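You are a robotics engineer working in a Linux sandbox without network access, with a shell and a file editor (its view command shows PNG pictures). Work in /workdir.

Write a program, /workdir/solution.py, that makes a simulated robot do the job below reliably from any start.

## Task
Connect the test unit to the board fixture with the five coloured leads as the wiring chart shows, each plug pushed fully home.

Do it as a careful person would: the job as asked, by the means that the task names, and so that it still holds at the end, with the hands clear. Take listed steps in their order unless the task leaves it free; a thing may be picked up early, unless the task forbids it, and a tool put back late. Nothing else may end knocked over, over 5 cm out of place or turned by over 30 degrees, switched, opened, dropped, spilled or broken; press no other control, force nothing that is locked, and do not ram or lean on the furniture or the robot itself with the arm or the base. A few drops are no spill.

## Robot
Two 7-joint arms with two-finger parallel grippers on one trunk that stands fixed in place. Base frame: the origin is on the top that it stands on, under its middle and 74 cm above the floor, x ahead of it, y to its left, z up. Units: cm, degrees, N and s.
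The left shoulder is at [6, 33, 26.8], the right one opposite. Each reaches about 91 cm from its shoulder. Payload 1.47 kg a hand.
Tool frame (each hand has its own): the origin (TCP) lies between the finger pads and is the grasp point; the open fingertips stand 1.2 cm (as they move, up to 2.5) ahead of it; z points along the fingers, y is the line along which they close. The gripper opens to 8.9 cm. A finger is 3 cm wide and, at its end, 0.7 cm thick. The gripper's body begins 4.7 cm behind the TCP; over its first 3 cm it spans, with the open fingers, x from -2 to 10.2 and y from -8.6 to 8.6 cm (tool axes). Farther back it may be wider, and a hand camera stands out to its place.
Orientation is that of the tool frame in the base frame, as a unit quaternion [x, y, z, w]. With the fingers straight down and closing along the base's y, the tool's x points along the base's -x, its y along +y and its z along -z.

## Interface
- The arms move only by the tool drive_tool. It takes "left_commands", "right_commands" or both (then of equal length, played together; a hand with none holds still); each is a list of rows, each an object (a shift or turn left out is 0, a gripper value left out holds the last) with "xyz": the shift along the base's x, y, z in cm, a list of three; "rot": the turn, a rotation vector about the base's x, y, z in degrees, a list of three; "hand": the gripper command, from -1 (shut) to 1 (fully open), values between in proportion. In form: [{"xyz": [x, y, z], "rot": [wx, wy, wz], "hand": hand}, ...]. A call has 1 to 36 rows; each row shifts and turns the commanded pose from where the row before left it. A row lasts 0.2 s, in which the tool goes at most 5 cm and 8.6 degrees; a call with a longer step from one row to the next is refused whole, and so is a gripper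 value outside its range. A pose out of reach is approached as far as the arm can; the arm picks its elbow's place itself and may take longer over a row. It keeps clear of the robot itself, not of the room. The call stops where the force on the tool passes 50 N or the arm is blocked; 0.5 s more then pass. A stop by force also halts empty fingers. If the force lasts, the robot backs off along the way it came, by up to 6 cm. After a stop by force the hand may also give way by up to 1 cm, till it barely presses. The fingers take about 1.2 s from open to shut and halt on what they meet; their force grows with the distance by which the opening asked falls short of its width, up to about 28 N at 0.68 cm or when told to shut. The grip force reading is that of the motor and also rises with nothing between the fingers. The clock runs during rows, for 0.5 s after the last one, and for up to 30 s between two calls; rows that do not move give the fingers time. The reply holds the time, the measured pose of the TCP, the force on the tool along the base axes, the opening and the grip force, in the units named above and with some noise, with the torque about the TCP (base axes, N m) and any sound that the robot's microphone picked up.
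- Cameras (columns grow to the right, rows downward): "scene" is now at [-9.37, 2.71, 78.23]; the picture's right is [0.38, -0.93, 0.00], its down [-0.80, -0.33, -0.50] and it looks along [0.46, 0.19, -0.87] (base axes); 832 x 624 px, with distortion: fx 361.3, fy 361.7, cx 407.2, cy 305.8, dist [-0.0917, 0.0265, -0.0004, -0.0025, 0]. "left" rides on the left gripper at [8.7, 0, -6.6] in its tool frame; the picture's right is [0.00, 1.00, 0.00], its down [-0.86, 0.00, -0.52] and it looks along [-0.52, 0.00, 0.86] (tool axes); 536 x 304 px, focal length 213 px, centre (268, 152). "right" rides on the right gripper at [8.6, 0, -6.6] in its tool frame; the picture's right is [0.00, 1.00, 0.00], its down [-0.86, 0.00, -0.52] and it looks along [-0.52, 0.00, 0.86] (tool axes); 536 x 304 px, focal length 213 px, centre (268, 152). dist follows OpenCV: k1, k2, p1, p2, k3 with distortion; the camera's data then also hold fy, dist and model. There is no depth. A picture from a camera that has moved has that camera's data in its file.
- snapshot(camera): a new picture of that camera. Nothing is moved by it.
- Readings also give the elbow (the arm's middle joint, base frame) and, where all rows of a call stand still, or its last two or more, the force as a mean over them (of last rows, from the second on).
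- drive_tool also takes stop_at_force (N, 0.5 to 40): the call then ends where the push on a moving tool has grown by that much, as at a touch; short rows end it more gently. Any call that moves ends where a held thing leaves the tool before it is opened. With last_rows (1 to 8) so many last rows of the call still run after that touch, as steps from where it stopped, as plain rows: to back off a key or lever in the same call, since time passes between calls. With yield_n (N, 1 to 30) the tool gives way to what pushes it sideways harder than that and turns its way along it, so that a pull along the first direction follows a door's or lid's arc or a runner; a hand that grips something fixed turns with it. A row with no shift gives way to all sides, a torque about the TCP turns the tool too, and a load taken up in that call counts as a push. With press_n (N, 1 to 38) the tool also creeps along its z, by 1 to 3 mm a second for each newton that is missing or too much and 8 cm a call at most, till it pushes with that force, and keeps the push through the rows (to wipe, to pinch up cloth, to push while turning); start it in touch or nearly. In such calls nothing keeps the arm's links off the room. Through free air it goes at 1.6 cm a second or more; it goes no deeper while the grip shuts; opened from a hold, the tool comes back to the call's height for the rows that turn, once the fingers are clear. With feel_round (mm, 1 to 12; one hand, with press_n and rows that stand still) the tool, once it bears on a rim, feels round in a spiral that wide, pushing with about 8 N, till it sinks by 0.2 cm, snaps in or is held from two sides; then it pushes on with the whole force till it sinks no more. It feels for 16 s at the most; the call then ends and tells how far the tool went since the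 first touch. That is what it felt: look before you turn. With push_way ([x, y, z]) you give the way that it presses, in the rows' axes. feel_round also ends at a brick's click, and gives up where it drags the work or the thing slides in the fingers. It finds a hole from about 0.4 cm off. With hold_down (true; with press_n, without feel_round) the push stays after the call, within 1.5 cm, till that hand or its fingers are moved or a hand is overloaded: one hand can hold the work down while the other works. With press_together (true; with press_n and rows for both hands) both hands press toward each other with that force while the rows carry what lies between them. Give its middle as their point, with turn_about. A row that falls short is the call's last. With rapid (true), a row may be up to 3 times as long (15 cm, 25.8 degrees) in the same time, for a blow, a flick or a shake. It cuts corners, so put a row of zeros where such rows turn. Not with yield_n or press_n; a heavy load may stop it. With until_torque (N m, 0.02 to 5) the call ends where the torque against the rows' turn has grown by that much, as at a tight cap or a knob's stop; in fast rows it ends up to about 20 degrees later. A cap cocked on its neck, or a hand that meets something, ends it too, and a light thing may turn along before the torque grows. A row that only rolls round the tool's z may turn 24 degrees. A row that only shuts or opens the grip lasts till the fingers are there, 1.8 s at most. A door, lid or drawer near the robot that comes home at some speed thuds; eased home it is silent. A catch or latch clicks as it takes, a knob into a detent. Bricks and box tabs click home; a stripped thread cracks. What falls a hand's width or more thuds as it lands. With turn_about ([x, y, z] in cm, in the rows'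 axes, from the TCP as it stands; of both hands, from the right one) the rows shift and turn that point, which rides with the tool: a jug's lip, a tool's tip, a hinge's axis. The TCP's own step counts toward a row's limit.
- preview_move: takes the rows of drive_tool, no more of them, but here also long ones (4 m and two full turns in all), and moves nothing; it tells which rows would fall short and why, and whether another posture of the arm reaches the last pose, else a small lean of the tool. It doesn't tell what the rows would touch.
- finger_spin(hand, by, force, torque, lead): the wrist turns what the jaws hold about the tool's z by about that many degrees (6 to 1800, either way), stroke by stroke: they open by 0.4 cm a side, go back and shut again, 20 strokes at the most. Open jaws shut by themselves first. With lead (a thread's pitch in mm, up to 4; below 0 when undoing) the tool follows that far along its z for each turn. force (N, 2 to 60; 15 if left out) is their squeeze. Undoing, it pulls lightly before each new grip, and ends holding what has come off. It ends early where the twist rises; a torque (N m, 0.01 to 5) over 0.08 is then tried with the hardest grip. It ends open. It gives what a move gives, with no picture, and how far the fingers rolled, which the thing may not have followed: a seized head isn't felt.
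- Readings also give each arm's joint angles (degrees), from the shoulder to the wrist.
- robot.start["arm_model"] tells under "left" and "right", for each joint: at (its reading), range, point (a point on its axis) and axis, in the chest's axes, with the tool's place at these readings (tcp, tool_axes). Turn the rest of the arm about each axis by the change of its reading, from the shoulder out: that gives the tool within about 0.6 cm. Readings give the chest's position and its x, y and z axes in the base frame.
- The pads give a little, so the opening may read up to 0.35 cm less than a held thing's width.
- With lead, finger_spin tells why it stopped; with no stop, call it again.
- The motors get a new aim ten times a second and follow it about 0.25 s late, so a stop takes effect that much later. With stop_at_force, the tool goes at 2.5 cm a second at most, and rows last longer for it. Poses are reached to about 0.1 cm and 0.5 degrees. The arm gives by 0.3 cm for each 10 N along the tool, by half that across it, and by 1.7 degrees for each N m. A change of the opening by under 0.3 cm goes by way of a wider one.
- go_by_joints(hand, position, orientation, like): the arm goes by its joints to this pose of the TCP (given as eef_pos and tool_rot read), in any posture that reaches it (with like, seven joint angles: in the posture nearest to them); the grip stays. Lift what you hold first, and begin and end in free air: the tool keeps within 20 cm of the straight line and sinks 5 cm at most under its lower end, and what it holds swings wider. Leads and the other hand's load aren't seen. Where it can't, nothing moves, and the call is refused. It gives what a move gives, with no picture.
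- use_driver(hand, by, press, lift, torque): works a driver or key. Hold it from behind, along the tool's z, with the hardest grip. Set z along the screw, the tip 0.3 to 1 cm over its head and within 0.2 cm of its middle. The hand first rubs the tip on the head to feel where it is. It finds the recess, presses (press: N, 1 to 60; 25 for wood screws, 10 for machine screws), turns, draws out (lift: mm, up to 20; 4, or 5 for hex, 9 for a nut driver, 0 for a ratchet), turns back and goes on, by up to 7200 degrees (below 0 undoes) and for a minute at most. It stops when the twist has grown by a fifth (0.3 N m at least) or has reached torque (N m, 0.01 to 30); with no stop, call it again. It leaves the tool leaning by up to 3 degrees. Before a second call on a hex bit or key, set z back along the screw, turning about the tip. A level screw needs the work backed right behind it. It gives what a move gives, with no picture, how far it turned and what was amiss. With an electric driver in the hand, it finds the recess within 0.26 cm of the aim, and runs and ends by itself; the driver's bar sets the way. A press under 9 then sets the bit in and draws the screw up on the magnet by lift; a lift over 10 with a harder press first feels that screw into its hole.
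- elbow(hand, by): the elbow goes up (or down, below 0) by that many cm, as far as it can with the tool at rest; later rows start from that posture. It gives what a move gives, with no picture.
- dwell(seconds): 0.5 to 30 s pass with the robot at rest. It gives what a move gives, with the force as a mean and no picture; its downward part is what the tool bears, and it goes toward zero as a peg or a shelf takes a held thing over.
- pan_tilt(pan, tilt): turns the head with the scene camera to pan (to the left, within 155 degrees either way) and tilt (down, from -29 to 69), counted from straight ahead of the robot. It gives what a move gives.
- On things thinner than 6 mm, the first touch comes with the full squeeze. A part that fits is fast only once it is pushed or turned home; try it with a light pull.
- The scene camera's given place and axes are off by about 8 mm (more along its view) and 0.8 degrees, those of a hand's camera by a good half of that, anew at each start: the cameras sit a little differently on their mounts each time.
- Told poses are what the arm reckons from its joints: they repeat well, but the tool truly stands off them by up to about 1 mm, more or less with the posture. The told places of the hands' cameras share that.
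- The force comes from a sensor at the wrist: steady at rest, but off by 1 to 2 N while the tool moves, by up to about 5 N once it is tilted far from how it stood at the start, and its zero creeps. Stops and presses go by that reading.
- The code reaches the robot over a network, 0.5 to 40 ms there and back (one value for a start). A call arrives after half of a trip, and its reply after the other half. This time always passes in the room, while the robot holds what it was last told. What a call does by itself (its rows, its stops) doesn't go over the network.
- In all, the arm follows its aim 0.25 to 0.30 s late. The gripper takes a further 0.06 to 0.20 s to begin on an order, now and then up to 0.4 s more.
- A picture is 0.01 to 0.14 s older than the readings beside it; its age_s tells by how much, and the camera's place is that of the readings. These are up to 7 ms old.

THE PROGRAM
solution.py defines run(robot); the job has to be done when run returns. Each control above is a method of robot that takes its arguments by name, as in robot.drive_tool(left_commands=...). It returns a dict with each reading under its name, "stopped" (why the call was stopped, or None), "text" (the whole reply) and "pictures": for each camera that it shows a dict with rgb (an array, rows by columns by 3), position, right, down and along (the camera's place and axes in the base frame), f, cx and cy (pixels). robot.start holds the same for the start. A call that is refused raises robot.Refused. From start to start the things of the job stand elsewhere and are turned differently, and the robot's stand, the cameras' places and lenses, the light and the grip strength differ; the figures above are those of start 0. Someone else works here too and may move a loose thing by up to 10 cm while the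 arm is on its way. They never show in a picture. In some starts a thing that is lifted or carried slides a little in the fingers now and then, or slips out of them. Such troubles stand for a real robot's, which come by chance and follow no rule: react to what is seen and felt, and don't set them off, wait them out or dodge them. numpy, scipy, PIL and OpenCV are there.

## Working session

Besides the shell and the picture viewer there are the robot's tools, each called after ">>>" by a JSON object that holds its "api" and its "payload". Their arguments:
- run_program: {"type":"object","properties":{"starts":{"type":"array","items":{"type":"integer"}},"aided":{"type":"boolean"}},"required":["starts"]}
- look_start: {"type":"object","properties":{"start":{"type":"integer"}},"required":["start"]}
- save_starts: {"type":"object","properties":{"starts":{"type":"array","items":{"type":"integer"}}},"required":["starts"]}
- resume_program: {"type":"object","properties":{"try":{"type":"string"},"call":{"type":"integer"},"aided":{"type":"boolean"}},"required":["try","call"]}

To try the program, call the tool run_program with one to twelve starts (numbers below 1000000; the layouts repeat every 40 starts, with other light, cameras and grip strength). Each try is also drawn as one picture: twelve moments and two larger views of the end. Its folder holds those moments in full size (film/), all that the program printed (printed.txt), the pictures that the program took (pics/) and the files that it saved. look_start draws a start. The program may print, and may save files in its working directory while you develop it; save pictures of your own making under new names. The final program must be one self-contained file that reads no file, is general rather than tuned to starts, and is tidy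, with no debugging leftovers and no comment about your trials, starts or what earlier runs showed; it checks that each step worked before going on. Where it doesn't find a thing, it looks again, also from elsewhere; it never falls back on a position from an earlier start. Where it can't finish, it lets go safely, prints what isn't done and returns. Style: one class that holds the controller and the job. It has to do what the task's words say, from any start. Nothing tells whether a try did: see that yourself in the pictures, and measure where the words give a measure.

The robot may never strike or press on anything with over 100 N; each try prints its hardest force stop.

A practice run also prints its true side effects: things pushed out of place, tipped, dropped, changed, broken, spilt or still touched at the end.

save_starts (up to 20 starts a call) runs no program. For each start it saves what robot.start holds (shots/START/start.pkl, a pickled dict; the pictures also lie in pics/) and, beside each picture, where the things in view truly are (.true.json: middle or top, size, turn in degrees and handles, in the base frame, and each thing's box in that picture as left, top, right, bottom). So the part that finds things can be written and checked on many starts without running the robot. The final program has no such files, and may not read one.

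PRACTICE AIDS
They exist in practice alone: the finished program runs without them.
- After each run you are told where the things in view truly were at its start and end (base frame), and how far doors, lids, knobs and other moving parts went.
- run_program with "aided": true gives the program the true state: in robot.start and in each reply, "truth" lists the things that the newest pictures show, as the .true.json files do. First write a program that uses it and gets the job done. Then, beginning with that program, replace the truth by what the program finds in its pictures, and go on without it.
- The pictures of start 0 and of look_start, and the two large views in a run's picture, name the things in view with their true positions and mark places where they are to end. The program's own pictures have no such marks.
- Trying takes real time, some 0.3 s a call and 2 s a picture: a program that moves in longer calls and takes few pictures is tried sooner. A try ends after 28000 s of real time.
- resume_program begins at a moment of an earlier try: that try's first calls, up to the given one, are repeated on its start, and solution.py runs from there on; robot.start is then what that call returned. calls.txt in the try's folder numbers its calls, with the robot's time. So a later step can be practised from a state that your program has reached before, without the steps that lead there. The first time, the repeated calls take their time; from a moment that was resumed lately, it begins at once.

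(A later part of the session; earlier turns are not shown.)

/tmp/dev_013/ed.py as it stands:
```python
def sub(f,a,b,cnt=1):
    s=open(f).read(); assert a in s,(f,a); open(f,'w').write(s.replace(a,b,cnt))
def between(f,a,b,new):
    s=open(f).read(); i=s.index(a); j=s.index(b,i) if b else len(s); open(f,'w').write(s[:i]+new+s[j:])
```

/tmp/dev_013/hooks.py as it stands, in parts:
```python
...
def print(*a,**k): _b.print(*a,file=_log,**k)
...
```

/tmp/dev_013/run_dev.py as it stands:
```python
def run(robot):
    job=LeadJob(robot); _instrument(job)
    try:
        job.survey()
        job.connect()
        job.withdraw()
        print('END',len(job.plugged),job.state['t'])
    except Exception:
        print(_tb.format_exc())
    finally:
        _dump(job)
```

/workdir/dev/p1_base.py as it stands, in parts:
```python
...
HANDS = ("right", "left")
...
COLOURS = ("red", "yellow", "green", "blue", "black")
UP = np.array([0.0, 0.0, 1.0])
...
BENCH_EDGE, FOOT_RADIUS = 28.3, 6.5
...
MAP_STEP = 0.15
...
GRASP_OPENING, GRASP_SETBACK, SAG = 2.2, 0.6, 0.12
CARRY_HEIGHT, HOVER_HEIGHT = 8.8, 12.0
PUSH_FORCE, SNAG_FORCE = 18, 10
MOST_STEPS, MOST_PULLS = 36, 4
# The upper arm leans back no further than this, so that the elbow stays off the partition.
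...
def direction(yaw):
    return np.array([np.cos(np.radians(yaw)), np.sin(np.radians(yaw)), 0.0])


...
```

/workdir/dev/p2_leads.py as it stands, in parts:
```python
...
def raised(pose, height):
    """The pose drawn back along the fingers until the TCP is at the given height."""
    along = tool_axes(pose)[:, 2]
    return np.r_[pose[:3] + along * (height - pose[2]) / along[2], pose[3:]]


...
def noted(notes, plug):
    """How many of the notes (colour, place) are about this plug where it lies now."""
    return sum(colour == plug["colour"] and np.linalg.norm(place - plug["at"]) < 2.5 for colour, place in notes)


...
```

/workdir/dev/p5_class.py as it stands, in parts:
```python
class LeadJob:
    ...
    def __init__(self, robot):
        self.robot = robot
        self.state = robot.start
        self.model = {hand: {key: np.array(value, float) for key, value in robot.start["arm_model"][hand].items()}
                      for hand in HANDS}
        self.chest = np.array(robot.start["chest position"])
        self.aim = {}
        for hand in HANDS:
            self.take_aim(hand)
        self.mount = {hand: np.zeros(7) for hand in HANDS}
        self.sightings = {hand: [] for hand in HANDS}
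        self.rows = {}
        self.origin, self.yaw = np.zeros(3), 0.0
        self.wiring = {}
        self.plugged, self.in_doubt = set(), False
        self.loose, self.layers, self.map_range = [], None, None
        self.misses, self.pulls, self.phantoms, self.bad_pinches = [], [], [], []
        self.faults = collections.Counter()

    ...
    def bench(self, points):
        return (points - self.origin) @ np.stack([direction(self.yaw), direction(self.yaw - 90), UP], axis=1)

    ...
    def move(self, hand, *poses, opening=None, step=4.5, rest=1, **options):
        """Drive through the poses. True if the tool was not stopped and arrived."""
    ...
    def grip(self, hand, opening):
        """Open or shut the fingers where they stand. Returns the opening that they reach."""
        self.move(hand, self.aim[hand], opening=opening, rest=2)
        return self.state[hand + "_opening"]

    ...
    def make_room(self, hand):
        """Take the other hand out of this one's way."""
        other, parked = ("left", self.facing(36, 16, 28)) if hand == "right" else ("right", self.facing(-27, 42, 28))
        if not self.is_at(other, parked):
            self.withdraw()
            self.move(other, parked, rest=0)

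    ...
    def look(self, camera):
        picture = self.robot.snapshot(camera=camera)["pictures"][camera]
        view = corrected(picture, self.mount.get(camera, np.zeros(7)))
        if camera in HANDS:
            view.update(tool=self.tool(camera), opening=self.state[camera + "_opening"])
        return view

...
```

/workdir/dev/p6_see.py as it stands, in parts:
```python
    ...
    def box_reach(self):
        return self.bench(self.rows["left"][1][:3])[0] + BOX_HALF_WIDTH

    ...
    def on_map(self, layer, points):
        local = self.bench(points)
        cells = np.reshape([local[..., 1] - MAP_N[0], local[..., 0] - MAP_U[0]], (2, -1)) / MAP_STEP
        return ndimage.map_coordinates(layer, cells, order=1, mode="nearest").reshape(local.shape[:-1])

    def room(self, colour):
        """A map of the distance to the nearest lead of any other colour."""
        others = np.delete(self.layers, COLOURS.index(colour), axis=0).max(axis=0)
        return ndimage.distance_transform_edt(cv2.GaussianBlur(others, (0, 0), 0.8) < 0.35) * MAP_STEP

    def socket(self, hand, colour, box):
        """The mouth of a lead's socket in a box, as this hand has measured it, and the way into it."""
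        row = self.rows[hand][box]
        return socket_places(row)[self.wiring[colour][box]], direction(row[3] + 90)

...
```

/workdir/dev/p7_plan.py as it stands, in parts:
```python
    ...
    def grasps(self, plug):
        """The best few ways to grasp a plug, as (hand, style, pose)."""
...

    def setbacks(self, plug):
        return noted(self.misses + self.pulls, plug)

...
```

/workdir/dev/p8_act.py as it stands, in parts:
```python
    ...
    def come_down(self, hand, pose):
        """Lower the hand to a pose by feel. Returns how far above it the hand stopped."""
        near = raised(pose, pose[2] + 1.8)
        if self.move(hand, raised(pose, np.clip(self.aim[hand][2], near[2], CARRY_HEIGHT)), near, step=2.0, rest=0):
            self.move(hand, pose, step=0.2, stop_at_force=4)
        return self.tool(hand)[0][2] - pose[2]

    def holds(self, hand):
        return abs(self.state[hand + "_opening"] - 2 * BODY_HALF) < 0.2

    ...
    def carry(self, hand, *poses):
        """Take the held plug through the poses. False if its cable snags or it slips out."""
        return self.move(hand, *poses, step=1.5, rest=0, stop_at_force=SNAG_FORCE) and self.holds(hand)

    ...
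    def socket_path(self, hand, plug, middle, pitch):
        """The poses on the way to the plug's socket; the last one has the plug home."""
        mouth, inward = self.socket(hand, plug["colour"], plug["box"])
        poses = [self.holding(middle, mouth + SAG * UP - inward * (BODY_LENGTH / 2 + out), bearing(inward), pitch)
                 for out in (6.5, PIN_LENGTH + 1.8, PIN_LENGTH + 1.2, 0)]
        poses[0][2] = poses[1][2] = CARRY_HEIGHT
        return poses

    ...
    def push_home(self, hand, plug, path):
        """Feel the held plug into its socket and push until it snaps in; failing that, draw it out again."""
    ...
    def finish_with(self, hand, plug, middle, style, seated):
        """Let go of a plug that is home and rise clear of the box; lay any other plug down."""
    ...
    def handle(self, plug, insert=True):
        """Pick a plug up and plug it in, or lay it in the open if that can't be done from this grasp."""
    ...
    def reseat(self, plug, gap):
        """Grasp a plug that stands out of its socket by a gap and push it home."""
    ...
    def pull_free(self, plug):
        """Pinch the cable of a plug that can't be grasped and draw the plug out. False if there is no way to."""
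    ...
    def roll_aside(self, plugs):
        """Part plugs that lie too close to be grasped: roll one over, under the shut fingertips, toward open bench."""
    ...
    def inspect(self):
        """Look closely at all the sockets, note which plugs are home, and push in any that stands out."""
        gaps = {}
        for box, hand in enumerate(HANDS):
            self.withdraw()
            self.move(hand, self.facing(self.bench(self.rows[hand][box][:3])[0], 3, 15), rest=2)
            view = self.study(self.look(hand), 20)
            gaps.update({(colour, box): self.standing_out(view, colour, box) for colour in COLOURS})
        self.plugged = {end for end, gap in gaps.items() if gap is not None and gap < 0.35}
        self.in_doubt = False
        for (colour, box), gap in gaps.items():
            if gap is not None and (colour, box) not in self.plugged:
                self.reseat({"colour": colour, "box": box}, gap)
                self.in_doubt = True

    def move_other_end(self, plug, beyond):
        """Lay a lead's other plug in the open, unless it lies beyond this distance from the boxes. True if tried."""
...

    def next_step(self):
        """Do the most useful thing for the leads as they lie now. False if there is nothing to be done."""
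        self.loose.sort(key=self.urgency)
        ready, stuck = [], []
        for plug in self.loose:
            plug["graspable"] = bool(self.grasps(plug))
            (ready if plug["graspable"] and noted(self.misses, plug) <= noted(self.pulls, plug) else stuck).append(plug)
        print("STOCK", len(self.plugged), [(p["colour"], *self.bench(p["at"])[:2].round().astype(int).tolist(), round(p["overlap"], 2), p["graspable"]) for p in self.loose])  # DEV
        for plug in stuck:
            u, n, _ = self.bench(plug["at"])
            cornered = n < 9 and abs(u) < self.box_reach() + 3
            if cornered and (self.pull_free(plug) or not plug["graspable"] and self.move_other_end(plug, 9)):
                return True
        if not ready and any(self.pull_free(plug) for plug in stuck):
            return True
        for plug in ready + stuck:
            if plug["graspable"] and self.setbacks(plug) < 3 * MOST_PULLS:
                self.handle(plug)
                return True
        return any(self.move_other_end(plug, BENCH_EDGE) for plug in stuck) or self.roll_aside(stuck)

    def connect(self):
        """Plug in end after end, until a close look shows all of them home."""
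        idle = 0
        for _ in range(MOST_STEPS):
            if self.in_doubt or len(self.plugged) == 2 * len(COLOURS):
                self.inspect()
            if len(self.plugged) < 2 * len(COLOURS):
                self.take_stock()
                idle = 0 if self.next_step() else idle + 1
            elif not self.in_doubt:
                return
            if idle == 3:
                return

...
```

View /workdir/view/a.png

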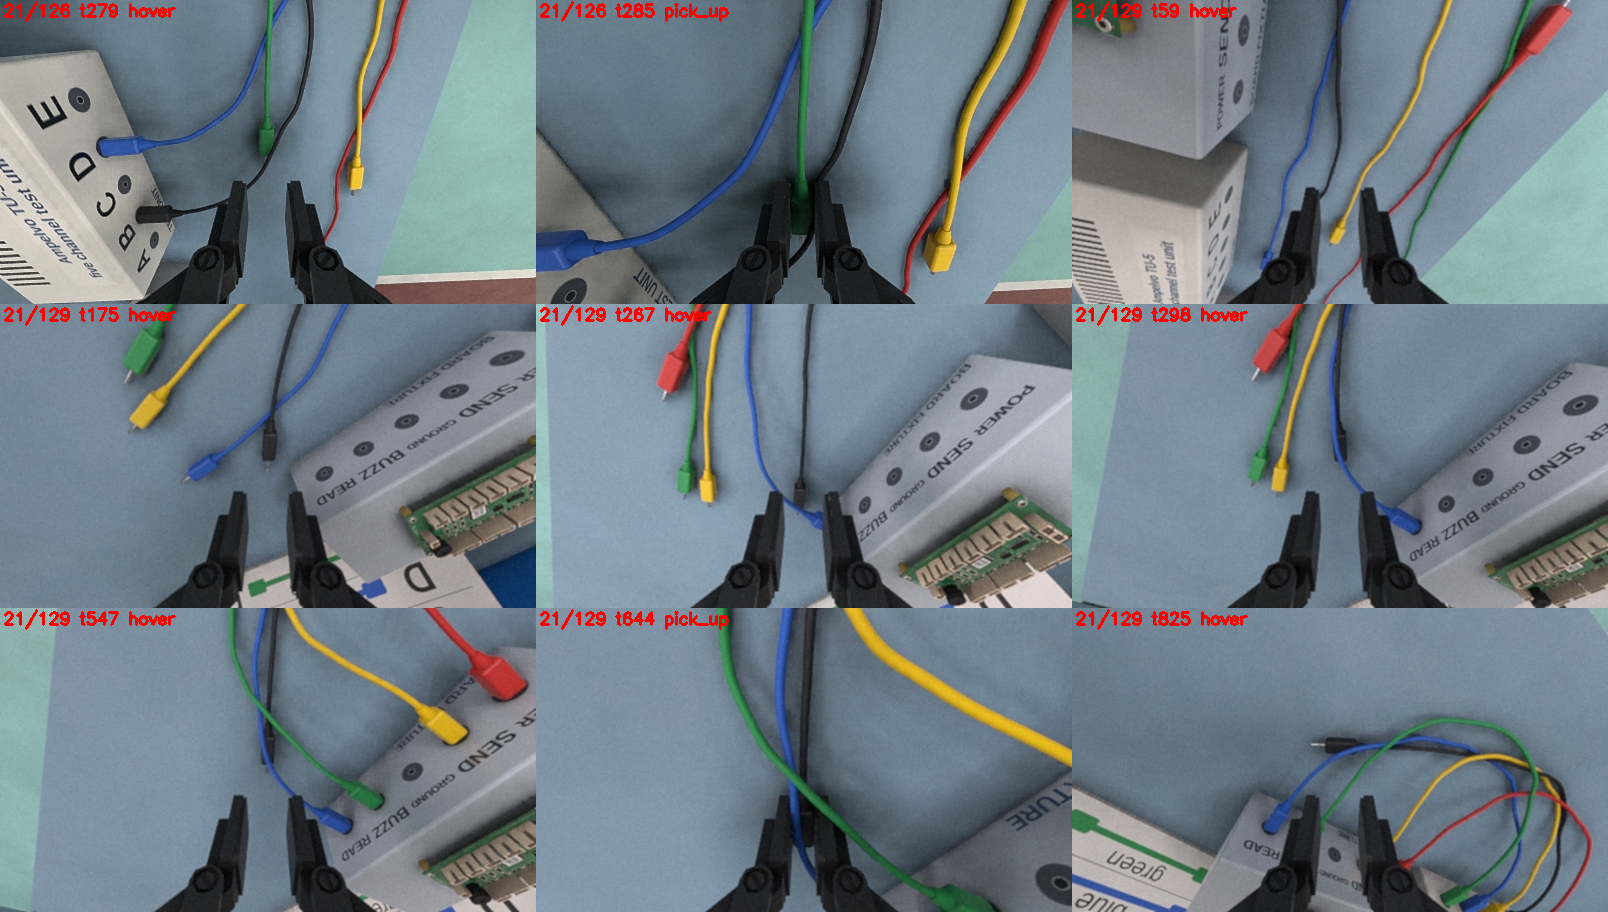

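```bash
cd /workdir/dev; grep -n "def push_home" -A28 p8_act.py; grep -n "def reseat" -A13 p8_act.py; cat run_resume.py resume_from.txt; grep -n "" ../runs/021_start129/calls.txt | awk '/ (29[0-9]|30[0-9]|31[0-2]|53[0-9]|54[0-5])\./' | head -40 | cut -c1-150; head -3 ../runs/021_start129/calls.txt
```

```text
126:    def push_home(self, hand, plug, path):
127-        """Feel the held plug into its socket and push until it snaps in; failing that, draw it out again."""
128-        mouth, inward = self.socket(hand, plug["colour"], plug["box"])
129-        snapped = self.press(hand, inward, [{}] * 5, feel_round=7)
130-        off = self.aim[hand][:3] - path[-1][:3]
131-        print("push", plug["colour"], plug["box"], "snap" if snapped else "NO", (self.bench(off + self.origin)).round(2), self.state[hand + "_opening"], self.state["t"])  # DEV
132-        if not snapped and -off @ inward < PIN_LENGTH - 0.4:
133-            self.look(hand)  # DEV
134-            pitch = path[-1][4]
135-            snapped = self.rock(hand, mouth, inward, (pitch + 20, pitch - 8)[::1 if off[2] > -0.05 else -1])
136-            print("rocked", snapped, round(self.aim[hand][4] - pitch, 1))  # DEV
137-        if snapped and self.holds(hand):
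138-            return True
139-        self.look(hand)  # DEV
140-        out = self.aim[hand].copy()
141-        out[:3] += inward * ((path[1][:3] - out[:3]) @ inward)
142-        self.move(hand, out, step=0.4)
143-        self.carry(hand, path[1], path[0])
144-        return False
145-
146-    def plug_in(self, hand, plug, path):
147-        """Carry the held plug to its socket and push it home. True if it snapped in there."""
148-        if not (self.carry(hand, self.way_out(self.aim[hand]), *path[:2]) and self.carry(hand, path[2])):
149-            return False
150-        return self.push_home(hand, plug, path)
151-
152-    def put_down(self, hand, plug, middle, style):
153-        """Lay the held plug on an open piece of bench, trailing its cable; if that snags, wherever it has got to."""
154-        room = self.room(plug["colour"])
205:    def reseat(self, plug, gap):
206-        """Grasp a plug that stands out of its socket by a gap and push it home."""
207-        hand = HANDS[plug["box"]]
208-        middle = np.array([-GRASP_SETBACK, 0, 2.2])
209-        path = self.socket_path(hand, plug, middle, 0)
210-        pose = path[-1] - np.r_[gap * direction(path[-1][3]) + SAG * UP, 0, 0, 0]
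211-        self.make_room(hand)
212-        if self.move(hand, raised(pose, HOVER_HEIGHT), opening=GRASP_OPENING) and self.come_down(hand, pose) < 0.5:
213-            self.grip(hand, 0)
214-            self.finish_with(hand, plug, middle, (0, 0, 0), self.holds(hand) and self.push_home(hand, plug, path))
215-
216-    def pull_goal(self, hand, plug, pose):
217-        """Where to take a pinched cable so that the plug follows it toward open bench, or None.
218-
def run(robot):
    import os,json
    D=_pk.load(open(open('/workdir/dev/resume_from.txt').read().strip()+'/dump.pkl','rb'))
    st=dict(robot.start); st.setdefault('arm_model',{h:{k:v.tolist() for k,v in D['model'][h].items()} for h in HANDS}); 
    robot.start.update(st)
    job=LeadJob(robot); _instrument(job)
    for k in ('mount','rows','origin','yaw','model','chest','wiring'): setattr(job,k,D[k])
    job.in_doubt=True; job.survey=lambda:None
    try:
        job.run()
        print('END',len(job.plugged),job.state['t'])
    except Exception:
        print(_tb.format_exc())
    finally:
        _dump(job)
/workdir/runs/017_start43
158:158 295.6 s drive_tool
159:159 295.7 s preview_move
160:160 298.3 s drive_tool
161:161 298.3 s snapshot
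162:162 300.0 s drive_tool
163:163 302.2 s drive_tool
164:164 304.9 s drive_tool
165:165 305.0 s snapshot
166:166 305.1 s snapshot
167:167 311.8 s drive_tool
168:168 311.9 s preview_move
277:277 531.4 s drive_tool
278:278 531.4 s snapshot
279:279 533.4 s drive_tool
280:280 535.4 s drive_tool
281:281 535.4 s snapshot
282:282 537.8 s drive_tool
283:283 539.6 s drive_tool
284:284 539.6 s snapshot
285:285 541.9 s drive_tool
286:286 544.1 s drive_tool
287:287 544.1 s preview_move
1 5.4 s go_by_joints
2 5.5 s snapshot
3 7.1 s drive_tool
```

```bash
cd /workdir/dev; cat > e99.py <<'E'
from ed import *
sub('p1_base.py',"MOST_STEPS, MOST_PULLS = 36, 4","MOST_STEPS, MOST_PULLS = 48, 4")
sub('p5_class.py',"self.plugged, self.in_doubt = set(), False","self.plugged, self.unplugged, self.in_doubt = set(), set(), False")
between('p6_see.py','    def room(self, colour):','    def socket(self','''    def distance_to(self, colours):
        """A map of the distance to the nearest lead of these colours."""
        leads = self.layers[[COLOURS.index(colour) for colour in colours]].max(axis=0)
        return ndimage.distance_transform_edt(cv2.GaussianBlur(leads, (0, 0), 0.8) < 0.35) * MAP_STEP

    def room(self, colour):
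        return self.distance_to([other for other in COLOURS if other != colour])

''')
sub('p7_plan.py','''    def setbacks(self, plug):''','''    def ends_over(self, plug):
        """The leads that pass within a finger's reach of a plug, nearest first, each by its end on that side."""
        body = plug["at"] + np.outer(np.linspace(-1.5, 2.5, 9), direction(plug["heading"]))
        gaps = sorted((self.on_map(self.distance_to([colour]), body).mean(), colour)
                      for colour in COLOURS if colour != plug["colour"])
        return [(colour, int(self.bench(plug["at"])[0] > 0)) for gap, colour in gaps if gap < 2.0]

    def setbacks(self, plug):''')
sub('p8_act.py','''        self.look(hand)  # DEV
        out = self.aim[hand].copy()
        out[:3] += inward * ((path[1][:3] - out[:3]) @ inward)
        self.move(hand, out, step=0.4)
        self.carry(hand, path[1], path[0])
        return False
''','''        self.look(hand)  # DEV
        self.draw_out(hand, path)
        return False

    def draw_out(self, hand, path):
        """Draw the held plug straight out of its socket and take it back along its path."""
        inward, out = direction(path[-1][3]), self.aim[hand].copy()
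        out[:3] += inward * ((path[1][:3] - out[:3]) @ inward)
        self.move(hand, out, step=0.4)
        self.carry(hand, path[1], path[0])
''')
between('p8_act.py','    def reseat(self','    def pull_goal','''    def rework(self, colour, box, gap, unplug=False):
        """Grasp a plug that stands out of its socket by a gap, and push it home or else unplug it."""
        hand, plug = HANDS[box], {"colour": colour, "box": box}
        middle = np.array([-GRASP_SETBACK, 0, 2.2])
        path = self.socket_path(hand, plug, middle, 0)
        pose = path[-1] - np.r_[gap * direction(path[-1][3]) + SAG * UP, 0, 0, 0]
        self.in_doubt = True
        self.make_room(hand)
        print("REWORK", colour, box, gap, unplug)  # DEV
        if self.move(hand, raised(pose, HOVER_HEIGHT), opening=GRASP_OPENING) and self.come_down(hand, pose) < 0.5:
            self.grip(hand, 0)
            self.look(hand)  # DEV
            self.plugged.discard((colour, box))
            if unplug:
                self.draw_out(hand, path)
            seated = not unplug and self.holds(hand) and self.push_home(hand, plug, path)
            self.finish_with(hand, plug, middle, (0, 0, 0), seated)

''')
sub('p8_act.py','''                self.reseat({"colour": colour, "box": box}, gap)
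                self.in_doubt = True
''','''                self.rework(colour, box, gap)
''')
between('p8_act.py','    def next_step','    def connect','''    def uncover(self, plug):
        """Free a plug that only plugged-in leads cover: pull it out, or unplug one of them. True if tried."""
        ends = self.ends_over(plug)
        print("over", plug["colour"], plug["box"], ends)  # DEV
        if not ends or not self.plugged.issuperset(ends):
            return False
        if self.pull_free(plug):
            return True
        for end in ends:
            if end not in self.unplugged:
                self.unplugged.add(end)
                self.pulls.append((plug["colour"], plug["at"]))
                self.rework(*end, 0, unplug=True)
                return True
        return False

    def next_step(self):
        """Do the most useful thing for the leads as they lie now. False if there is nothing to be done."""
        ready, stuck, put_aside = [], [], []
        for plug in sorted(self.loose, key=self.urgency):
            plug["graspable"] = bool(self.grasps(plug))
            if not plug["graspable"] or noted(self.misses, plug) > noted(self.pulls, plug):
                stuck.append(plug)
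            else:
                (put_aside if (plug["colour"], plug["box"]) in self.unplugged else ready).append(plug)
        STOCKLINE
        for plug in stuck:
            u, n, _ = self.bench(plug["at"])
            cornered = n < 9 and abs(u) < self.box_reach() + 3
            if cornered and (self.pull_free(plug) or not plug["graspable"] and self.move_other_end(plug, 9)):
                return True
            if self.uncover(plug):
                return True
        if not ready and any(self.pull_free(plug) for plug in stuck):
            return True
        for plug in ready + stuck + put_aside:
            if plug["graspable"] and self.setbacks(plug) < 3 * MOST_PULLS:
                self.handle(plug)
                return True
        return any(self.move_other_end(plug, BENCH_EDGE) for plug in stuck) or self.roll_aside(stuck)

'''.replace("        STOCKLINE\n",[l for l in open('p8_act.py') if '"STOCK"' in l][0]))
E
grep -n '"STOCK"' p8_act.py; python3 e99.py && echo /workdir/runs/021_start129 > resume_from.txt && ./build.sh dev/run_resume.py; sed -n 1,40p sl.py
```

```text
343:        print("STOCK", len(self.plugged), [(p["colour"], *self.bench(p["at"])[:2].round().astype(int).tolist(), round(p["overlap"], 2), p["graspable"]) for p in self.loose])  # DEV
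# sl.py run [starts..] : compact log
import sys,re,glob
run=int(sys.argv[1]); want=sys.argv[2:]
for d in sorted(glob.glob(f'/workdir/runs/{run:03d}_start*'),key=lambda d:int(d.split('start')[-1])):
    s=d.split('start')[-1]
    if want and s not in want: continue
    out=[];t=0;last=None
    for l in open(d+'/log.txt').read().split('\n'):
        m=re.match(r'\s*\[([\d.]+)\]',l)
        sq=lambda x:re.sub(r'\s+',' ',x).replace('[ ','[').replace(' ]',']')
        if m:
            t=float(m.group(1))
            for k in ('passed its limit','blocked','left the tool','pop','thud'):
                if k in l: out.append(f' !{k}@{t:.0f}')
            continue
        w=l.split()
        if not w or w[0] in('STOCK','rock','All'): continue
        if w[0]=='HANDLE': out.append(f"\n{t:.0f} H {w[1]}{w[2]} "+sq(' '.join(w[3:-1])).replace('(0, 0, 0)','').replace('right','R').replace('left','L'))
        elif w[0]=='closeup':
            if float(w[-2])<.8 or float(w[-1])>.05: out.append(f' cu{w[-2]}/{w[-1]}')
        elif w[0]=='push': out.append(' snap' if w[3]=='snap' else ' NO'+sq(l[l.index('['):l.index(']')+1]))
        elif w[0] in('PULL','ROLL'): out.append(f"\n{t:.0f} "+re.sub(r' (0\.6|2\.5|4\.)\]',']',sq(l)))
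        elif w[0]=='seated':
            if float(w[3])>.25 and float(w[4])>.3 or .3<float(w[4])<.72: out.append(' '+l)
        elif w[0] in('chart','END') or l.startswith('Trace') : out.append('\n'+l)
        else: out.append(' '+sq(l))
    txt=''.join(out); L=txt.split('\n')
    if not want:
        n=sum(bool(re.fullmatch(r'\d+ H \w+ \[[^]]*\] [RL] (\([^)]*\))? ?snap',x)) for x in L)
        L=[x for x in L if not re.fullmatch(r'\d+ H \w+ \[[^]]*\] [RL] (\([^)]*\))? ?snap',x) and not x.startswith('chart')]+[f'({n} plain)']
    print('==',s,'\n'.join(x[:200] for x in L[:32]))
```

>>> {"api": "resume_program", "payload": {"try": "021_start129", "call": 285}}

```text
start 129: the program ran to its end; ended at 692 s after 94 calls; force stops 0; side effects: none; picture: runs/022_start129/film.png
truly, at the start (base frame, cm): yellow test lead middle [45.4, 23.0, 0.3]; yellow plug middle [28.2, 6.0, 0.7], turned 90.0 degrees; yellow plug middle [62.6, 40.1, 0.7], turned 24.0 degrees; red test lead middle [33.2, 3.8, 0.3]; red plug middle [15.0, -12.0, 0.7], turned -37.0 degrees; red plug middle [51.6, 19.6, 0.7], turned 41.0 degrees; green test lead middle [42.7, 9.3, 0.3]; green plug middle [29.3, -10.9, 0.7], turned 37.0 degrees; green plug middle [56.2, 29.4, 0.7], turned 137.0 degrees; black test lead middle [33.0, 17.7, 0.4]; black plug middle [19.5, -2.3, 0.7], turned 59.0 degrees; black plug middle [45.7, 38.3, 0.7], turned 67.0 degrees; blue test lead middle [33.9, 21.6, 0.3]; blue plug middle [16.4, 4.8, 0.7], turned -10.0 degrees; blue plug middle [51.4, 38.3, 0.7], turned 25.0 degrees; wiring chart middle [36.5, 62.0, 13.3], turned 33.0 degrees
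truly, at the end (base frame, cm): yellow test lead middle [35.7, 13.0, 1.6]; yellow plug middle [19.3, 12.5, 4.0], turned 84.0 degrees; yellow plug middle [34.3, 27.5, 4.0], turned 110.0 degrees; red test lead middle [30.7, 7.9, 1.9]; red plug middle [13.9, 7.1, 4.0], turned 41.0 degrees; red plug middle [31.6, 24.8, 4.0], turned 34.0 degrees; green test lead middle [39.2, 16.6, 2.0]; green plug middle [24.7, 17.9, 4.0], turned 86.0 degrees; green plug middle [39.7, 32.8, 4.0], turned -79.0 degrees; black test lead middle [35.1, 13.3, 2.1]; black plug middle [16.6, 9.8, 4.0], turned 125.0 degrees; black plug middle [37.0, 30.1, 4.0], turned 58.0 degrees; blue test lead middle [39.2, 17.3, 1.8]; blue plug middle [22.0, 15.2, 4.0], turned -141.0 degrees; blue plug middle [42.4, 35.5, 4.0], turned 76.0 degrees; wiring chart middle [36.5, 62.0, 13.3], turned 33.0 degrees
```

```bash
cd /workdir/dev; ls; python3 sl.py 22 129 | tail -60
```

```text
__pycache__
ba0.py
build.sh
core.py
e99.py
ed.py
exp2.py
exp_head.py
final.sh
final_v1.py
geo.py
hooks.py
mp.py
p1_base.py
p2_leads.py
p3_chart.py
p5_class.py
p6_see.py
p7_plan.py
p8_act.py
pv.py
resume_from.txt
run_dev.py
run_pull.py
run_resume.py
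run_survey.py
sheet.py
sl.py
sl.sh
t1.py
t10.py
t11.py
t12.py
t13.py
t14.py
t15.py
t16.py
t17.py
t18.py
t19.py
t2.py
t20.py
t21.py
t22.py
t23.py
t3.py
t4.py
t5.py
t6.py
t7.py
t8.py
t9.py
util.py
vw.py
== 129 
556 H black1 [18.5 9.9] L  cu0.69/0.98 over black 1 [('blue', 1)] REWORK blue 1 0 True !pop@577 put down at [21.4 17.6 2.8]
613 H black1 [18.6 10.1] L  NO[0.05 0.01 0.19] rocked True -3.9
650 H blue1 [24. 15.] L  snap
END 10 691.8
```

```bash
cd /workdir/dev; cat p8_act.py
```

```text
    # ------------------------------------------------------------ handling

    def hover(self, hand, pose):
        """Bring the hand over a grasp. Returns what its camera shows there, or None."""
        above = raised(pose, HOVER_HEIGHT)
        if self.move(hand, raised(pose, HOVER_HEIGHT + 4), above, opening=GRASP_OPENING, rest=2):
            return self.study(self.look(hand), HOVER_HEIGHT + 8)
        return None

    def come_down(self, hand, pose):
        """Lower the hand to a pose by feel. Returns how far above it the hand stopped."""
        near = raised(pose, pose[2] + 1.8)
        if self.move(hand, raised(pose, np.clip(self.aim[hand][2], near[2], CARRY_HEIGHT)), near, step=2.0, rest=0):
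            self.move(hand, pose, step=0.2, stop_at_force=4)
        return self.tool(hand)[0][2] - pose[2]

    def holds(self, hand):
        return abs(self.state[hand + "_opening"] - 2 * BODY_HALF) < 0.2

    def let_go(self, hand):
        self.grip(hand, GRASP_OPENING)

    def look_closely(self, hand, plug, pose):
        """The plug as it shows from right above its grasp, though it may have been moved, or None."""
        view = self.hover(hand, pose)
        if view is None:
            return None
        layers, visible = self.lead_map(view, CABLE_RADIUS)
        self.layers = np.where(visible, layers, self.layers).astype(np.float32)
        seen = fit_lying(view, plug["colour"], plug["at"], [plug["heading"], plug["heading"] + 180])
        if seen["overlap"] < 0.65:
            nearby = [other for other in self.find_plugs(view, [plug["colour"]])
                      if np.linalg.norm(other["at"] - plug["at"]) < 13]
            seen = max(nearby + [seen], key=lambda other: other["overlap"])
        print("closeup", plug["colour"], self.bench(seen["at"]).round(2), round(wrap(seen["heading"] - self.yaw)), round(seen["overlap"], 2), round(overlaid(view, seen), 2))  # DEV
        if seen["overlap"] < 0.5:
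            self.phantoms.append((plug["colour"], plug["at"]))
            return None
        return dict(plug, **seen, hidden=overlaid(view, seen))

    def line_up(self, plug):
        """Bring a hand over a plug. Returns the hand, the plug as seen from there, the grasp's style and its pose."""
        for _ in range(3):
            for hand, style, pose in self.grasps(plug):
                self.make_room(hand)
                if self.reaches(hand, raised(pose, HOVER_HEIGHT + 4), pose, self.way_out(pose)):
                    break
            else:
                return None
            print("HANDLE", plug["colour"], plug["box"], self.bench(plug["at"])[:2].round(1), hand, style, self.state["t"])  # DEV
            seen = self.look_closely(hand, plug, pose)
            if seen is None or seen["hidden"] > 0.12 + 0.15 * self.setbacks(plug):
                return None
            pose = self.plug_grasp(seen, self.room(plug["colour"]), style)
            if (pose is not None and np.linalg.norm(seen["at"] - plug["at"]) < 2
                    and abs(wrap(seen["heading"] - plug["heading"])) < 20):
                return hand, seen, style, pose
            plug = seen
        return None

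    def pick_up(self, hand, plug, style, pose):
        """Grasp a plug, and nothing else, and lift it. Returns its middle in the tool frame, or None."""
        self.come_down(hand, pose)
        place, axes = self.tool(hand)
        if (plug["at"] - place) @ axes[:, 2] > TIP_AHEAD + 0.3:
            return None
        self.grip(hand, 0)
        place, axes = self.tool(hand)
        roll = np.radians(abs(style[2]))
        middle = (plug["at"] + UP * BODY_HALF * (np.cos(roll) + np.sin(roll) - 1) - place) @ axes * [1, 0, 1]
        view = self.study(self.look(hand), 9)
        caught = overlaid(view, dict(plug, at=place + axes @ middle, heading=self.aim[hand][3] + style[0]))
        print("caught", round(caught, 2), self.state[hand + "_opening"]) if caught > 0.15 or not self.holds(hand) else None  # DEV
        if not self.holds(hand) or caught > 0.22 + 0.06 * self.setbacks(plug):
            self.let_go(hand)
            return None
        clear = raised(self.aim[hand], self.aim[hand][2] + 1.0)
        back = clear - np.r_[1.5 * direction(plug["heading"]), 0, 0, 0]
        if self.clearance(back, plug) < 0:
            back = clear
        if self.carry(hand, clear, back, raised(back, CARRY_HEIGHT)):
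            return middle
        self.come_down(hand, pose)
        self.let_go(hand)
        return None

    def carry(self, hand, *poses):
        """Take the held plug through the poses. False if its cable snags or it slips out."""
        return self.move(hand, *poses, step=1.5, rest=0, stop_at_force=SNAG_FORCE) and self.holds(hand)

    def holding(self, middle, place, heading, pitch):
        """The tool pose that holds a plug level, with its middle at a place."""
        pose = np.r_[place, heading, pitch, 0.0]
        pose[:3] -= tool_axes(pose) @ middle
        return pose

    def socket_path(self, hand, plug, middle, pitch):
        """The poses on the way to the plug's socket; the last one has the plug home."""
        mouth, inward = self.socket(hand, plug["colour"], plug["box"])
        poses = [self.holding(middle, mouth + SAG * UP - inward * (BODY_LENGTH / 2 + out), bearing(inward), pitch)
                 for out in (6.5, PIN_LENGTH + 1.8, PIN_LENGTH + 1.2, 0)]
        poses[0][2] = poses[1][2] = CARRY_HEIGHT
        return poses

    def press(self, hand, inward, rows, **options):
        """Push the held plug toward its socket while the rows run. True if it snaps in."""
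        self.drive(hand, rows, press_n=PUSH_FORCE, push_way=inward.tolist(), **options)
        return self.heard("snap")

    def rock(self, hand, mouth, inward, pitches):
        """Pitch the hand about the socket's mouth, pushing, until a plug that is held askew lines up and snaps in."""
        axis = np.cross(inward, UP)
        for goal in pitches:
            while abs(goal - self.aim[hand][4]) > 2:
                step = 3 * np.sign(goal - self.aim[hand][4])
                before = self.aim[hand][4]
                if self.press(hand, inward, [{"rot": (axis * step / 2).tolist()}] * 2 + [{}],
                              turn_about=(mouth - self.aim[hand][:3]).tolist()):
                    return True
                print("  rock", round(self.aim[hand][4], 1), self.bench(self.aim[hand][:3]).round(2), self.state[hand + "_wrist_force"], self.state[hand + "_torque"], self.state["stopped"])  # DEV
                if abs(self.state[hand + "_wrist_force"][2]) > 20 or (self.aim[hand][4] - before) / step < 0.3:
                    break
        return False

    def push_home(self, hand, plug, path):
        """Feel the held plug into its socket and push until it snaps in; failing that, draw it out again."""
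        mouth, inward = self.socket(hand, plug["colour"], plug["box"])
        snapped = self.press(hand, inward, [{}] * 5, feel_round=7)
        off = self.aim[hand][:3] - path[-1][:3]
        print("push", plug["colour"], plug["box"], "snap" if snapped else "NO", (self.bench(off + self.origin)).round(2), self.state[hand + "_opening"], self.state["t"])  # DEV
        if not snapped and -off @ inward < PIN_LENGTH - 0.4:
            self.look(hand)  # DEV
            pitch = path[-1][4]
            snapped = self.rock(hand, mouth, inward, (pitch + 20, pitch - 8)[::1 if off[2] > -0.05 else -1])
            print("rocked", snapped, round(self.aim[hand][4] - pitch, 1))  # DEV
        if snapped and self.holds(hand):
            return True
        self.look(hand)  # DEV
        self.draw_out(hand, path)
        return False

    def draw_out(self, hand, path):
        """Draw the held plug straight out of its socket and take it back along its path."""
        inward, out = direction(path[-1][3]), self.aim[hand].copy()
        out[:3] += inward * ((path[1][:3] - out[:3]) @ inward)
        self.move(hand, out, step=0.4)
        self.carry(hand, path[1], path[0])

    def plug_in(self, hand, plug, path):
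        """Carry the held plug to its socket and push it home. True if it snapped in there."""
        if not (self.carry(hand, self.way_out(self.aim[hand]), *path[:2]) and self.carry(hand, path[2])):
            return False
        return self.push_home(hand, plug, path)

    def put_down(self, hand, plug, middle, style):
        """Lay the held plug on an open piece of bench, trailing its cable; if that snags, wherever it has got to."""
        room = self.room(plug["colour"])
        end, fixed = self.other_end(plug)
        spots = self.map_points(BODY_HALF)[::8, ::8].reshape(-1, 3)
        away = spots - (self.world(0, 14, 0) if end is None else end)
        span = np.linalg.norm(away[:, :2], axis=1)
        ways = away * [1, 1, 0] / (span[:, None] + 1e-6)
        merit = np.min([self.open_ground(spots + ways * along, room) for along in (-4, -2, 0, 2)], axis=0)
        merit -= 0.04 * np.abs(self.bench(spots)[:, 0] - (22 if plug["box"] else -22))
        merit -= 0.05 * np.maximum(LEAD_LENGTH - 14 - span, 0)
        merit -= (1.0 if fixed else 0.1) * np.maximum(span - (LEAD_LENGTH - (9 if fixed else 2)), 0)
        out = self.way_out(self.aim[hand])
        for index in np.argsort(-merit)[:800:8]:
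            pose = self.holding(middle, spots[index], bearing(ways[index]) + style[0], style[1])
            if self.fits(hand, pose, plug) and self.reaches(hand, out, raised(pose, CARRY_HEIGHT), pose):
                print("put down at", self.bench(pose[:3]).round(1))  # DEV
                if self.carry(hand, out, raised(pose, CARRY_HEIGHT)):
                    self.come_down(hand, pose)
                    return
                break
        for here in (self.aim[hand], out):
            pose = self.holding(middle, here[:3] * [1, 1, 0] + UP * BODY_HALF, here[3], style[1])
            if self.clearance(pose, plug) > 0:
                break
        print("put down here", self.bench(pose[:3]).round(1))  # DEV
        self.come_down(hand, pose)

    def finish_with(self, hand, plug, middle, style, seated):
        """Let go of a plug that is home and rise clear of the box; lay any other plug down."""
        if not seated and self.grip(hand, 0) > CABLE_RADIUS:
            self.put_down(hand, plug, middle, style)
        self.let_go(hand)
        if seated:
            self.plugged.add((plug["colour"], plug["box"]))
            back = self.aim[hand] + np.r_[0.8 * direction(self.yaw - 90) + 0.5 * UP, 0, 0, 0]
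            self.move(hand, back, back + np.r_[4 * UP, 0, 0, 0], step=1.0, rest=0)

    def handle(self, plug, insert=True):
        """Pick a plug up and plug it in, or lay it in the open if that can't be done from this grasp."""
        ready = self.line_up(plug)
        middle = None if ready is None else self.pick_up(*ready)
        if middle is None:
            self.misses.append((plug["colour"], plug["at"]))
            return
        hand, plug, style, _ = ready
        seated = False
        if insert and hand == self.plugging_hand(plug) and style[0] == 0 and style[1] >= 0:
            path = self.socket_path(hand, plug, middle, style[1])
            seated = self.reaches(hand, self.way_out(self.aim[hand]), *path) and self.plug_in(hand, plug, path)
        self.faults[plug["colour"], plug["box"]] += not seated
        self.finish_with(hand, plug, middle, style, seated)

    def rework(self, colour, box, gap, unplug=False):
        """Grasp a plug that stands out of its socket by a gap, and push it home or else unplug it."""
        hand, plug = HANDS[box], {"colour": colour, "box": box}
        middle = np.array([-GRASP_SETBACK, 0, 2.2])
        path = self.socket_path(hand, plug, middle, 0)
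        pose = path[-1] - np.r_[gap * direction(path[-1][3]) + SAG * UP, 0, 0, 0]
        self.in_doubt = True
        self.make_room(hand)
        print("REWORK", colour, box, gap, unplug)  # DEV
        if self.move(hand, raised(pose, HOVER_HEIGHT), opening=GRASP_OPENING) and self.come_down(hand, pose) < 0.5:
            self.grip(hand, 0)
            self.look(hand)  # DEV
            self.plugged.discard((colour, box))
            if unplug:
                self.draw_out(hand, path)
            seated = not unplug and self.holds(hand) and self.push_home(hand, plug, path)
            self.finish_with(hand, plug, middle, (0, 0, 0), seated)

    def pull_goal(self, hand, plug, pose):
        """Where to take a pinched cable so that the plug follows it toward open bench, or None.

        The cable is stiff: drawn along its length it pushes its other half ahead of it, so it is mostly
        taken sideways, as if the lead swung about its other end.
        """
        length = np.linalg.norm((pose[:3] - plug["at"])[:2])
        along = unit((pose[:3] - plug["at"]) * [1, 1, 0])
        across = np.cross(UP, along)
        follows = np.clip(1.3 - length / 20, 0.15, 0.9)
        room = self.room(plug["colour"])
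        end, fixed = self.other_end(plug)
        n = self.bench(pose[:3])[1]
        options = []
        for back, aside in itertools.product((0, 2.5, 5, 8), (0, 3, -3, 6, -6, 9, -9)):
            swing = np.clip(-np.degrees(aside / max(LEAD_LENGTH - length, 1)), -20, 20)
            goal = pose + np.r_[back * along + aside * across + 1.5 * UP, swing, 0, 0]
            landing = plug["at"] + back * along + follows * aside * across
            slack = np.inf if not fixed else LEAD_LENGTH - 8 - length - np.linalg.norm((goal[:3] - end)[:2])
            if back + abs(aside) > 4 and min(n, 8) <= self.bench(goal[:3])[1] <= max(n, 19):
                merit = np.mean([self.open_ground(landing + step * along, room) for step in (-1.5, 0, 1.5)])
                options.append((merit - 0.15 * back - 0.02 * abs(aside) + min(slack, 0), goal))
        ranked = sorted(options, key=lambda option: -option[0])[:8]
        return next((goal for _, goal in ranked if self.fits(hand, goal)), None)

    def pull_free(self, plug):
        """Pinch the cable of a plug that can't be grasped and draw the plug out. False if there is no way to."""
        if noted(self.pulls, plug) >= MOST_PULLS:
            return False
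        for hand, pose in itertools.islice(self.cable_grasps(plug), 12):
            goal = self.pull_goal(hand, plug, pose)
            if goal is None:
                continue
            self.make_room(hand)
            if self.reaches(hand, raised(pose, HOVER_HEIGHT + 4), pose, goal):
                break
        else:
            return False
        print("PULL", plug["colour"], plug["box"], self.bench(plug["at"]).round(1), hand, self.bench(pose[:3]).round(1), self.bench(goal[:3]).round(1))  # DEV
        self.pulls.append((plug["colour"], plug["at"]))
        if self.pinch_cable(hand, plug["colour"], pose):
            height = pose[2] + np.clip(0.55 * np.linalg.norm((pose[:3] - plug["at"])[:2]), 3, 9)
            if self.move(hand, raised(self.aim[hand], height), raised(goal, height), step=0.5, rest=0, stop_at_force=8):
                self.look(hand)  # DEV
                self.move(hand, goal, step=0.5, stop_at_force=8)
        else:
            self.bad_pinches.append((plug["colour"], pose[:3] * [1, 1, 0]))
        self.let_go(hand)
        return True

    def pinch_cable(self, hand, colour, pose):
        """Look at a cable from above a pose, come down on it and shut the fingers. True if they hold a cable."""
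        view = self.hover(hand, pose)
        if view is None:
            return False
        own = self.lead_map(view, CABLE_RADIUS)[0][COLOURS.index(colour)]
        strand = self.map_points(pose[2])[own > 0.5]
        strand = strand[np.linalg.norm(strand - pose[:3], axis=1) < 2.0]
        if len(strand) < 15:
            return False
        pose = np.r_[strand.mean(axis=0), pose[3:]]
        return self.clearance(pose) > 0 and self.come_down(hand, pose) < 0.2 and 0.05 < self.grip(hand, 0) < 0.6

    def roll_aside(self, plugs):
        """Part plugs that lie too close to be grasped: roll one over, under the shut fingertips, toward open bench."""
        options = []
        for plug, side in itertools.product(plugs, (90, -90)):
            way = direction(plug["heading"] + side)
            now, then = self.open_ground(plug["at"] + np.outer((0, 2), way), self.room(plug["colour"]))
            if self.bench(plug["at"] + 4 * way)[1] < BENCH_EDGE and self.setbacks(plug) < 4 * MOST_PULLS:
                merit = then - now - 0.5 * self.setbacks(plug)
                above = plug["at"] + 0.3 * way + (BODY_HALF + TIP_AHEAD + 0.3) * UP
                options += [(merit - 0.1 * (hand != HANDS[plug["box"]]), hand, plug, way,
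                             np.r_[above, bearing(way) + flip, 0, 0]) for hand in HANDS for flip in (180, 0)]
        for _, hand, plug, way, pose in sorted(options, key=lambda option: -option[0]):
            stroke = np.r_[4 * way, 0, 0, 0]
            if self.fits(hand, pose) and self.fits(hand, pose + stroke):
                self.make_room(hand)
                if self.reaches(hand, raised(pose, HOVER_HEIGHT + 4), pose, pose + stroke):
                    break
        else:
            return False
        print("ROLL", plug["colour"], plug["box"], self.bench(plug["at"]).round(1), hand, self.bench(way + self.origin).round(1))  # DEV
        self.pulls.append((plug["colour"], plug["at"]))
        seen = self.look_closely(hand, plug, pose)
        if seen is not None and np.linalg.norm(seen["at"] - plug["at"]) < 1:
            pose[:3] += seen["at"] - plug["at"]
            self.grip(hand, 0)
            if 0.5 < self.come_down(hand, raised(pose, pose[2] - 1.2)) < 1.8:
                pressed = raised(self.aim[hand], self.aim[hand][2] - 0.3)
                self.move(hand, pressed, pressed + stroke, step=0.5, rest=0)
            self.move(hand, raised(self.aim[hand], CARRY_HEIGHT), opening=GRASP_OPENING)
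        return True

    # ------------------------------------------------------------ the job

    def inspect(self):
        """Look closely at all the sockets, note which plugs are home, and push in any that stands out."""
        gaps = {}
        for box, hand in enumerate(HANDS):
            self.withdraw()
            self.move(hand, self.facing(self.bench(self.rows[hand][box][:3])[0], 3, 15), rest=2)
            view = self.study(self.look(hand), 20)
            gaps.update({(colour, box): self.standing_out(view, colour, box) for colour in COLOURS})
        self.plugged = {end for end, gap in gaps.items() if gap is not None and gap < 0.35}
        self.in_doubt = False
        for (colour, box), gap in gaps.items():
            if gap is not None and (colour, box) not in self.plugged:
                self.rework(colour, box, gap)

    def move_other_end(self, plug, beyond):
        """Lay a lead's other plug in the open, unless it lies beyond this distance from the boxes. True if tried."""
        for other in self.loose:
            if (other is not plug and other["colour"] == plug["colour"] and other["graspable"]
                    and self.bench(other["at"])[1] < beyond and self.setbacks(other) < 2):
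                self.handle(other, insert=False)
                return True
        return False

    def uncover(self, plug):
        """Free a plug that only plugged-in leads cover: pull it out, or unplug one of them. True if tried."""
        ends = self.ends_over(plug)
        print("over", plug["colour"], plug["box"], ends)  # DEV
        if not ends or not self.plugged.issuperset(ends):
            return False
        if self.pull_free(plug):
            return True
        for end in ends:
            if end not in self.unplugged:
                self.unplugged.add(end)
                self.pulls.append((plug["colour"], plug["at"]))
                self.rework(*end, 0, unplug=True)
                return True
        return False

    def next_step(self):
        """Do the most useful thing for the leads as they lie now. False if there is nothing to be done."""
        ready, stuck, put_aside = [], [], []
        for plug in sorted(self.loose, key=self.urgency):
            plug["graspable"] = bool(self.grasps(plug))
            if not plug["graspable"] or noted(self.misses, plug) > noted(self.pulls, plug):
                stuck.append(plug)
            else:
                (put_aside if (plug["colour"], plug["box"]) in self.unplugged else ready).append(plug)
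        print("STOCK", len(self.plugged), [(p["colour"], *self.bench(p["at"])[:2].round().astype(int).tolist(), round(p["overlap"], 2), p["graspable"]) for p in self.loose])  # DEV
        for plug in stuck:
            u, n, _ = self.bench(plug["at"])
            cornered = n < 9 and abs(u) < self.box_reach() + 3
            if cornered and (self.pull_free(plug) or not plug["graspable"] and self.move_other_end(plug, 9)):
                return True
            if self.uncover(plug):
                return True
        if not ready and any(self.pull_free(plug) for plug in stuck):
            return True
        for plug in ready + stuck + put_aside:
            if plug["graspable"] and self.setbacks(plug) < 3 * MOST_PULLS:
                self.handle(plug)
                return True
        return any(self.move_other_end(plug, BENCH_EDGE) for plug in stuck) or self.roll_aside(stuck)

    def connect(self):
        """Plug in end after end, until a close look shows all of them home."""
        idle = 0
        for _ in range(MOST_STEPS):
            if self.in_doubt or len(self.plugged) == 2 * len(COLOURS):
                self.inspect()
            if len(self.plugged) < 2 * len(COLOURS):
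                self.take_stock()
                idle = 0 if self.next_step() else idle + 1
            elif not self.in_doubt:
                return
            if idle == 3:
                return

    def stand_clear(self):
        """Set down whatever a hand still holds, and take both hands up and away."""
        for hand in HANDS:
            if self.state[hand + "_opening"] < GRASP_OPENING - 0.4:
                self.come_down(hand, raised(self.aim[hand], TIP_AHEAD + 0.3))
                self.let_go(hand)
        if self.rows:
            self.withdraw()

    def run(self):
        try:
            self.survey()
            self.connect()
        except Exception as trouble:
            print(_tb.format_exc())  # DEV
            print("Stopped:", trouble)
        self.stand_clear()
        undone = [f"the {colour} lead to the {BOXES[box]}" for colour in COLOURS for box in self.free_ends(colour)]
        print("Not connected: " + ", ".join(undone) if undone else "All five leads are connected as the chart shows.")
```

```bash
cd /workdir && dev/build.sh dev/run_dev.py; cat dev/build.sh; cat dev/final.sh; tail -30 solution.py
```

```text
#!/bin/bash
# usage: build.sh [runfile]
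cd /workdir; cat dev/p[0-9]*.py > dev/core.py
if [ -n "$1" ]; then cat dev/core.py dev/hooks.py $1 > solution.py; fi
python3 -m py_compile dev/core.py solution.py
#!/bin/bash
cd /workdir; cat dev/p[0-9]*.py > dev/core.py
grep -v '# DEV$' dev/core.py > solution.py
printf '\n\ndef run(robot):\n    LeadJob(robot).run()\n' >> solution.py
python3 -m py_compile solution.py; grep -n "print(" solution.py; wc -l solution.py
def _instrument(job):
    mv=job.move
    def move(hand,*poses,**kw):
        ok=mv(hand,*poses,**kw); s=job.state
        p,R=job.tool(hand); e=p-np.array(poses[-1])[:3]
        snd=[x for x in s['text'].split('\n') if 'heard' in x]
        print(f"  [{s['t']:.1f}] {hand[0]} ->{np.round(job.bench(p),2)} h{wrap(job.aim[hand][3]-job.yaw-90):.0f} e{np.round(e,2)} F{s.get(hand+'_mean force',s[hand+'_wrist_force'])} o{s[hand+'_opening']} q{np.round(s[hand+'_joint angles']).astype(int)} {'' if ok else 'NOT-ARRIVED'} {(s['stopped'] or '')[:90]} {snd or ''}")
        return ok
    job.move=move
    job._views=[]
    lk=job.look
    def look(c):
        v=lk(c); job._views.append(dict(cam=c,told=v['told'],t=job.state['t'],tool=job.tool(c) if c in HANDS else None,opening=job.state.get(c+'_opening'),mount=job.mount.get(c),tag=_tb.extract_stack()[-2].name))
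        return v
    job.look=look
def _dump(job):
    vs=[]
    for v in job._views:
        t=dict(v['told']); t['png']=cv2.imencode('.png',t.pop('rgb'))[1]; vs.append(dict(v,told=t))
    keep={k:getattr(job,k,None) for k in ('mount','rows','origin','yaw','model','chest','wiring','plugged')}
    _pk.dump(dict(keep,views=vs),open('dump.pkl','wb'))
def run(robot):
    job=LeadJob(robot); _instrument(job)
    try:
        job.run()
        print('END',len(job.plugged),job.state['t'])
    except Exception:
        print(_tb.format_exc())
    finally:
        _dump(job)
```

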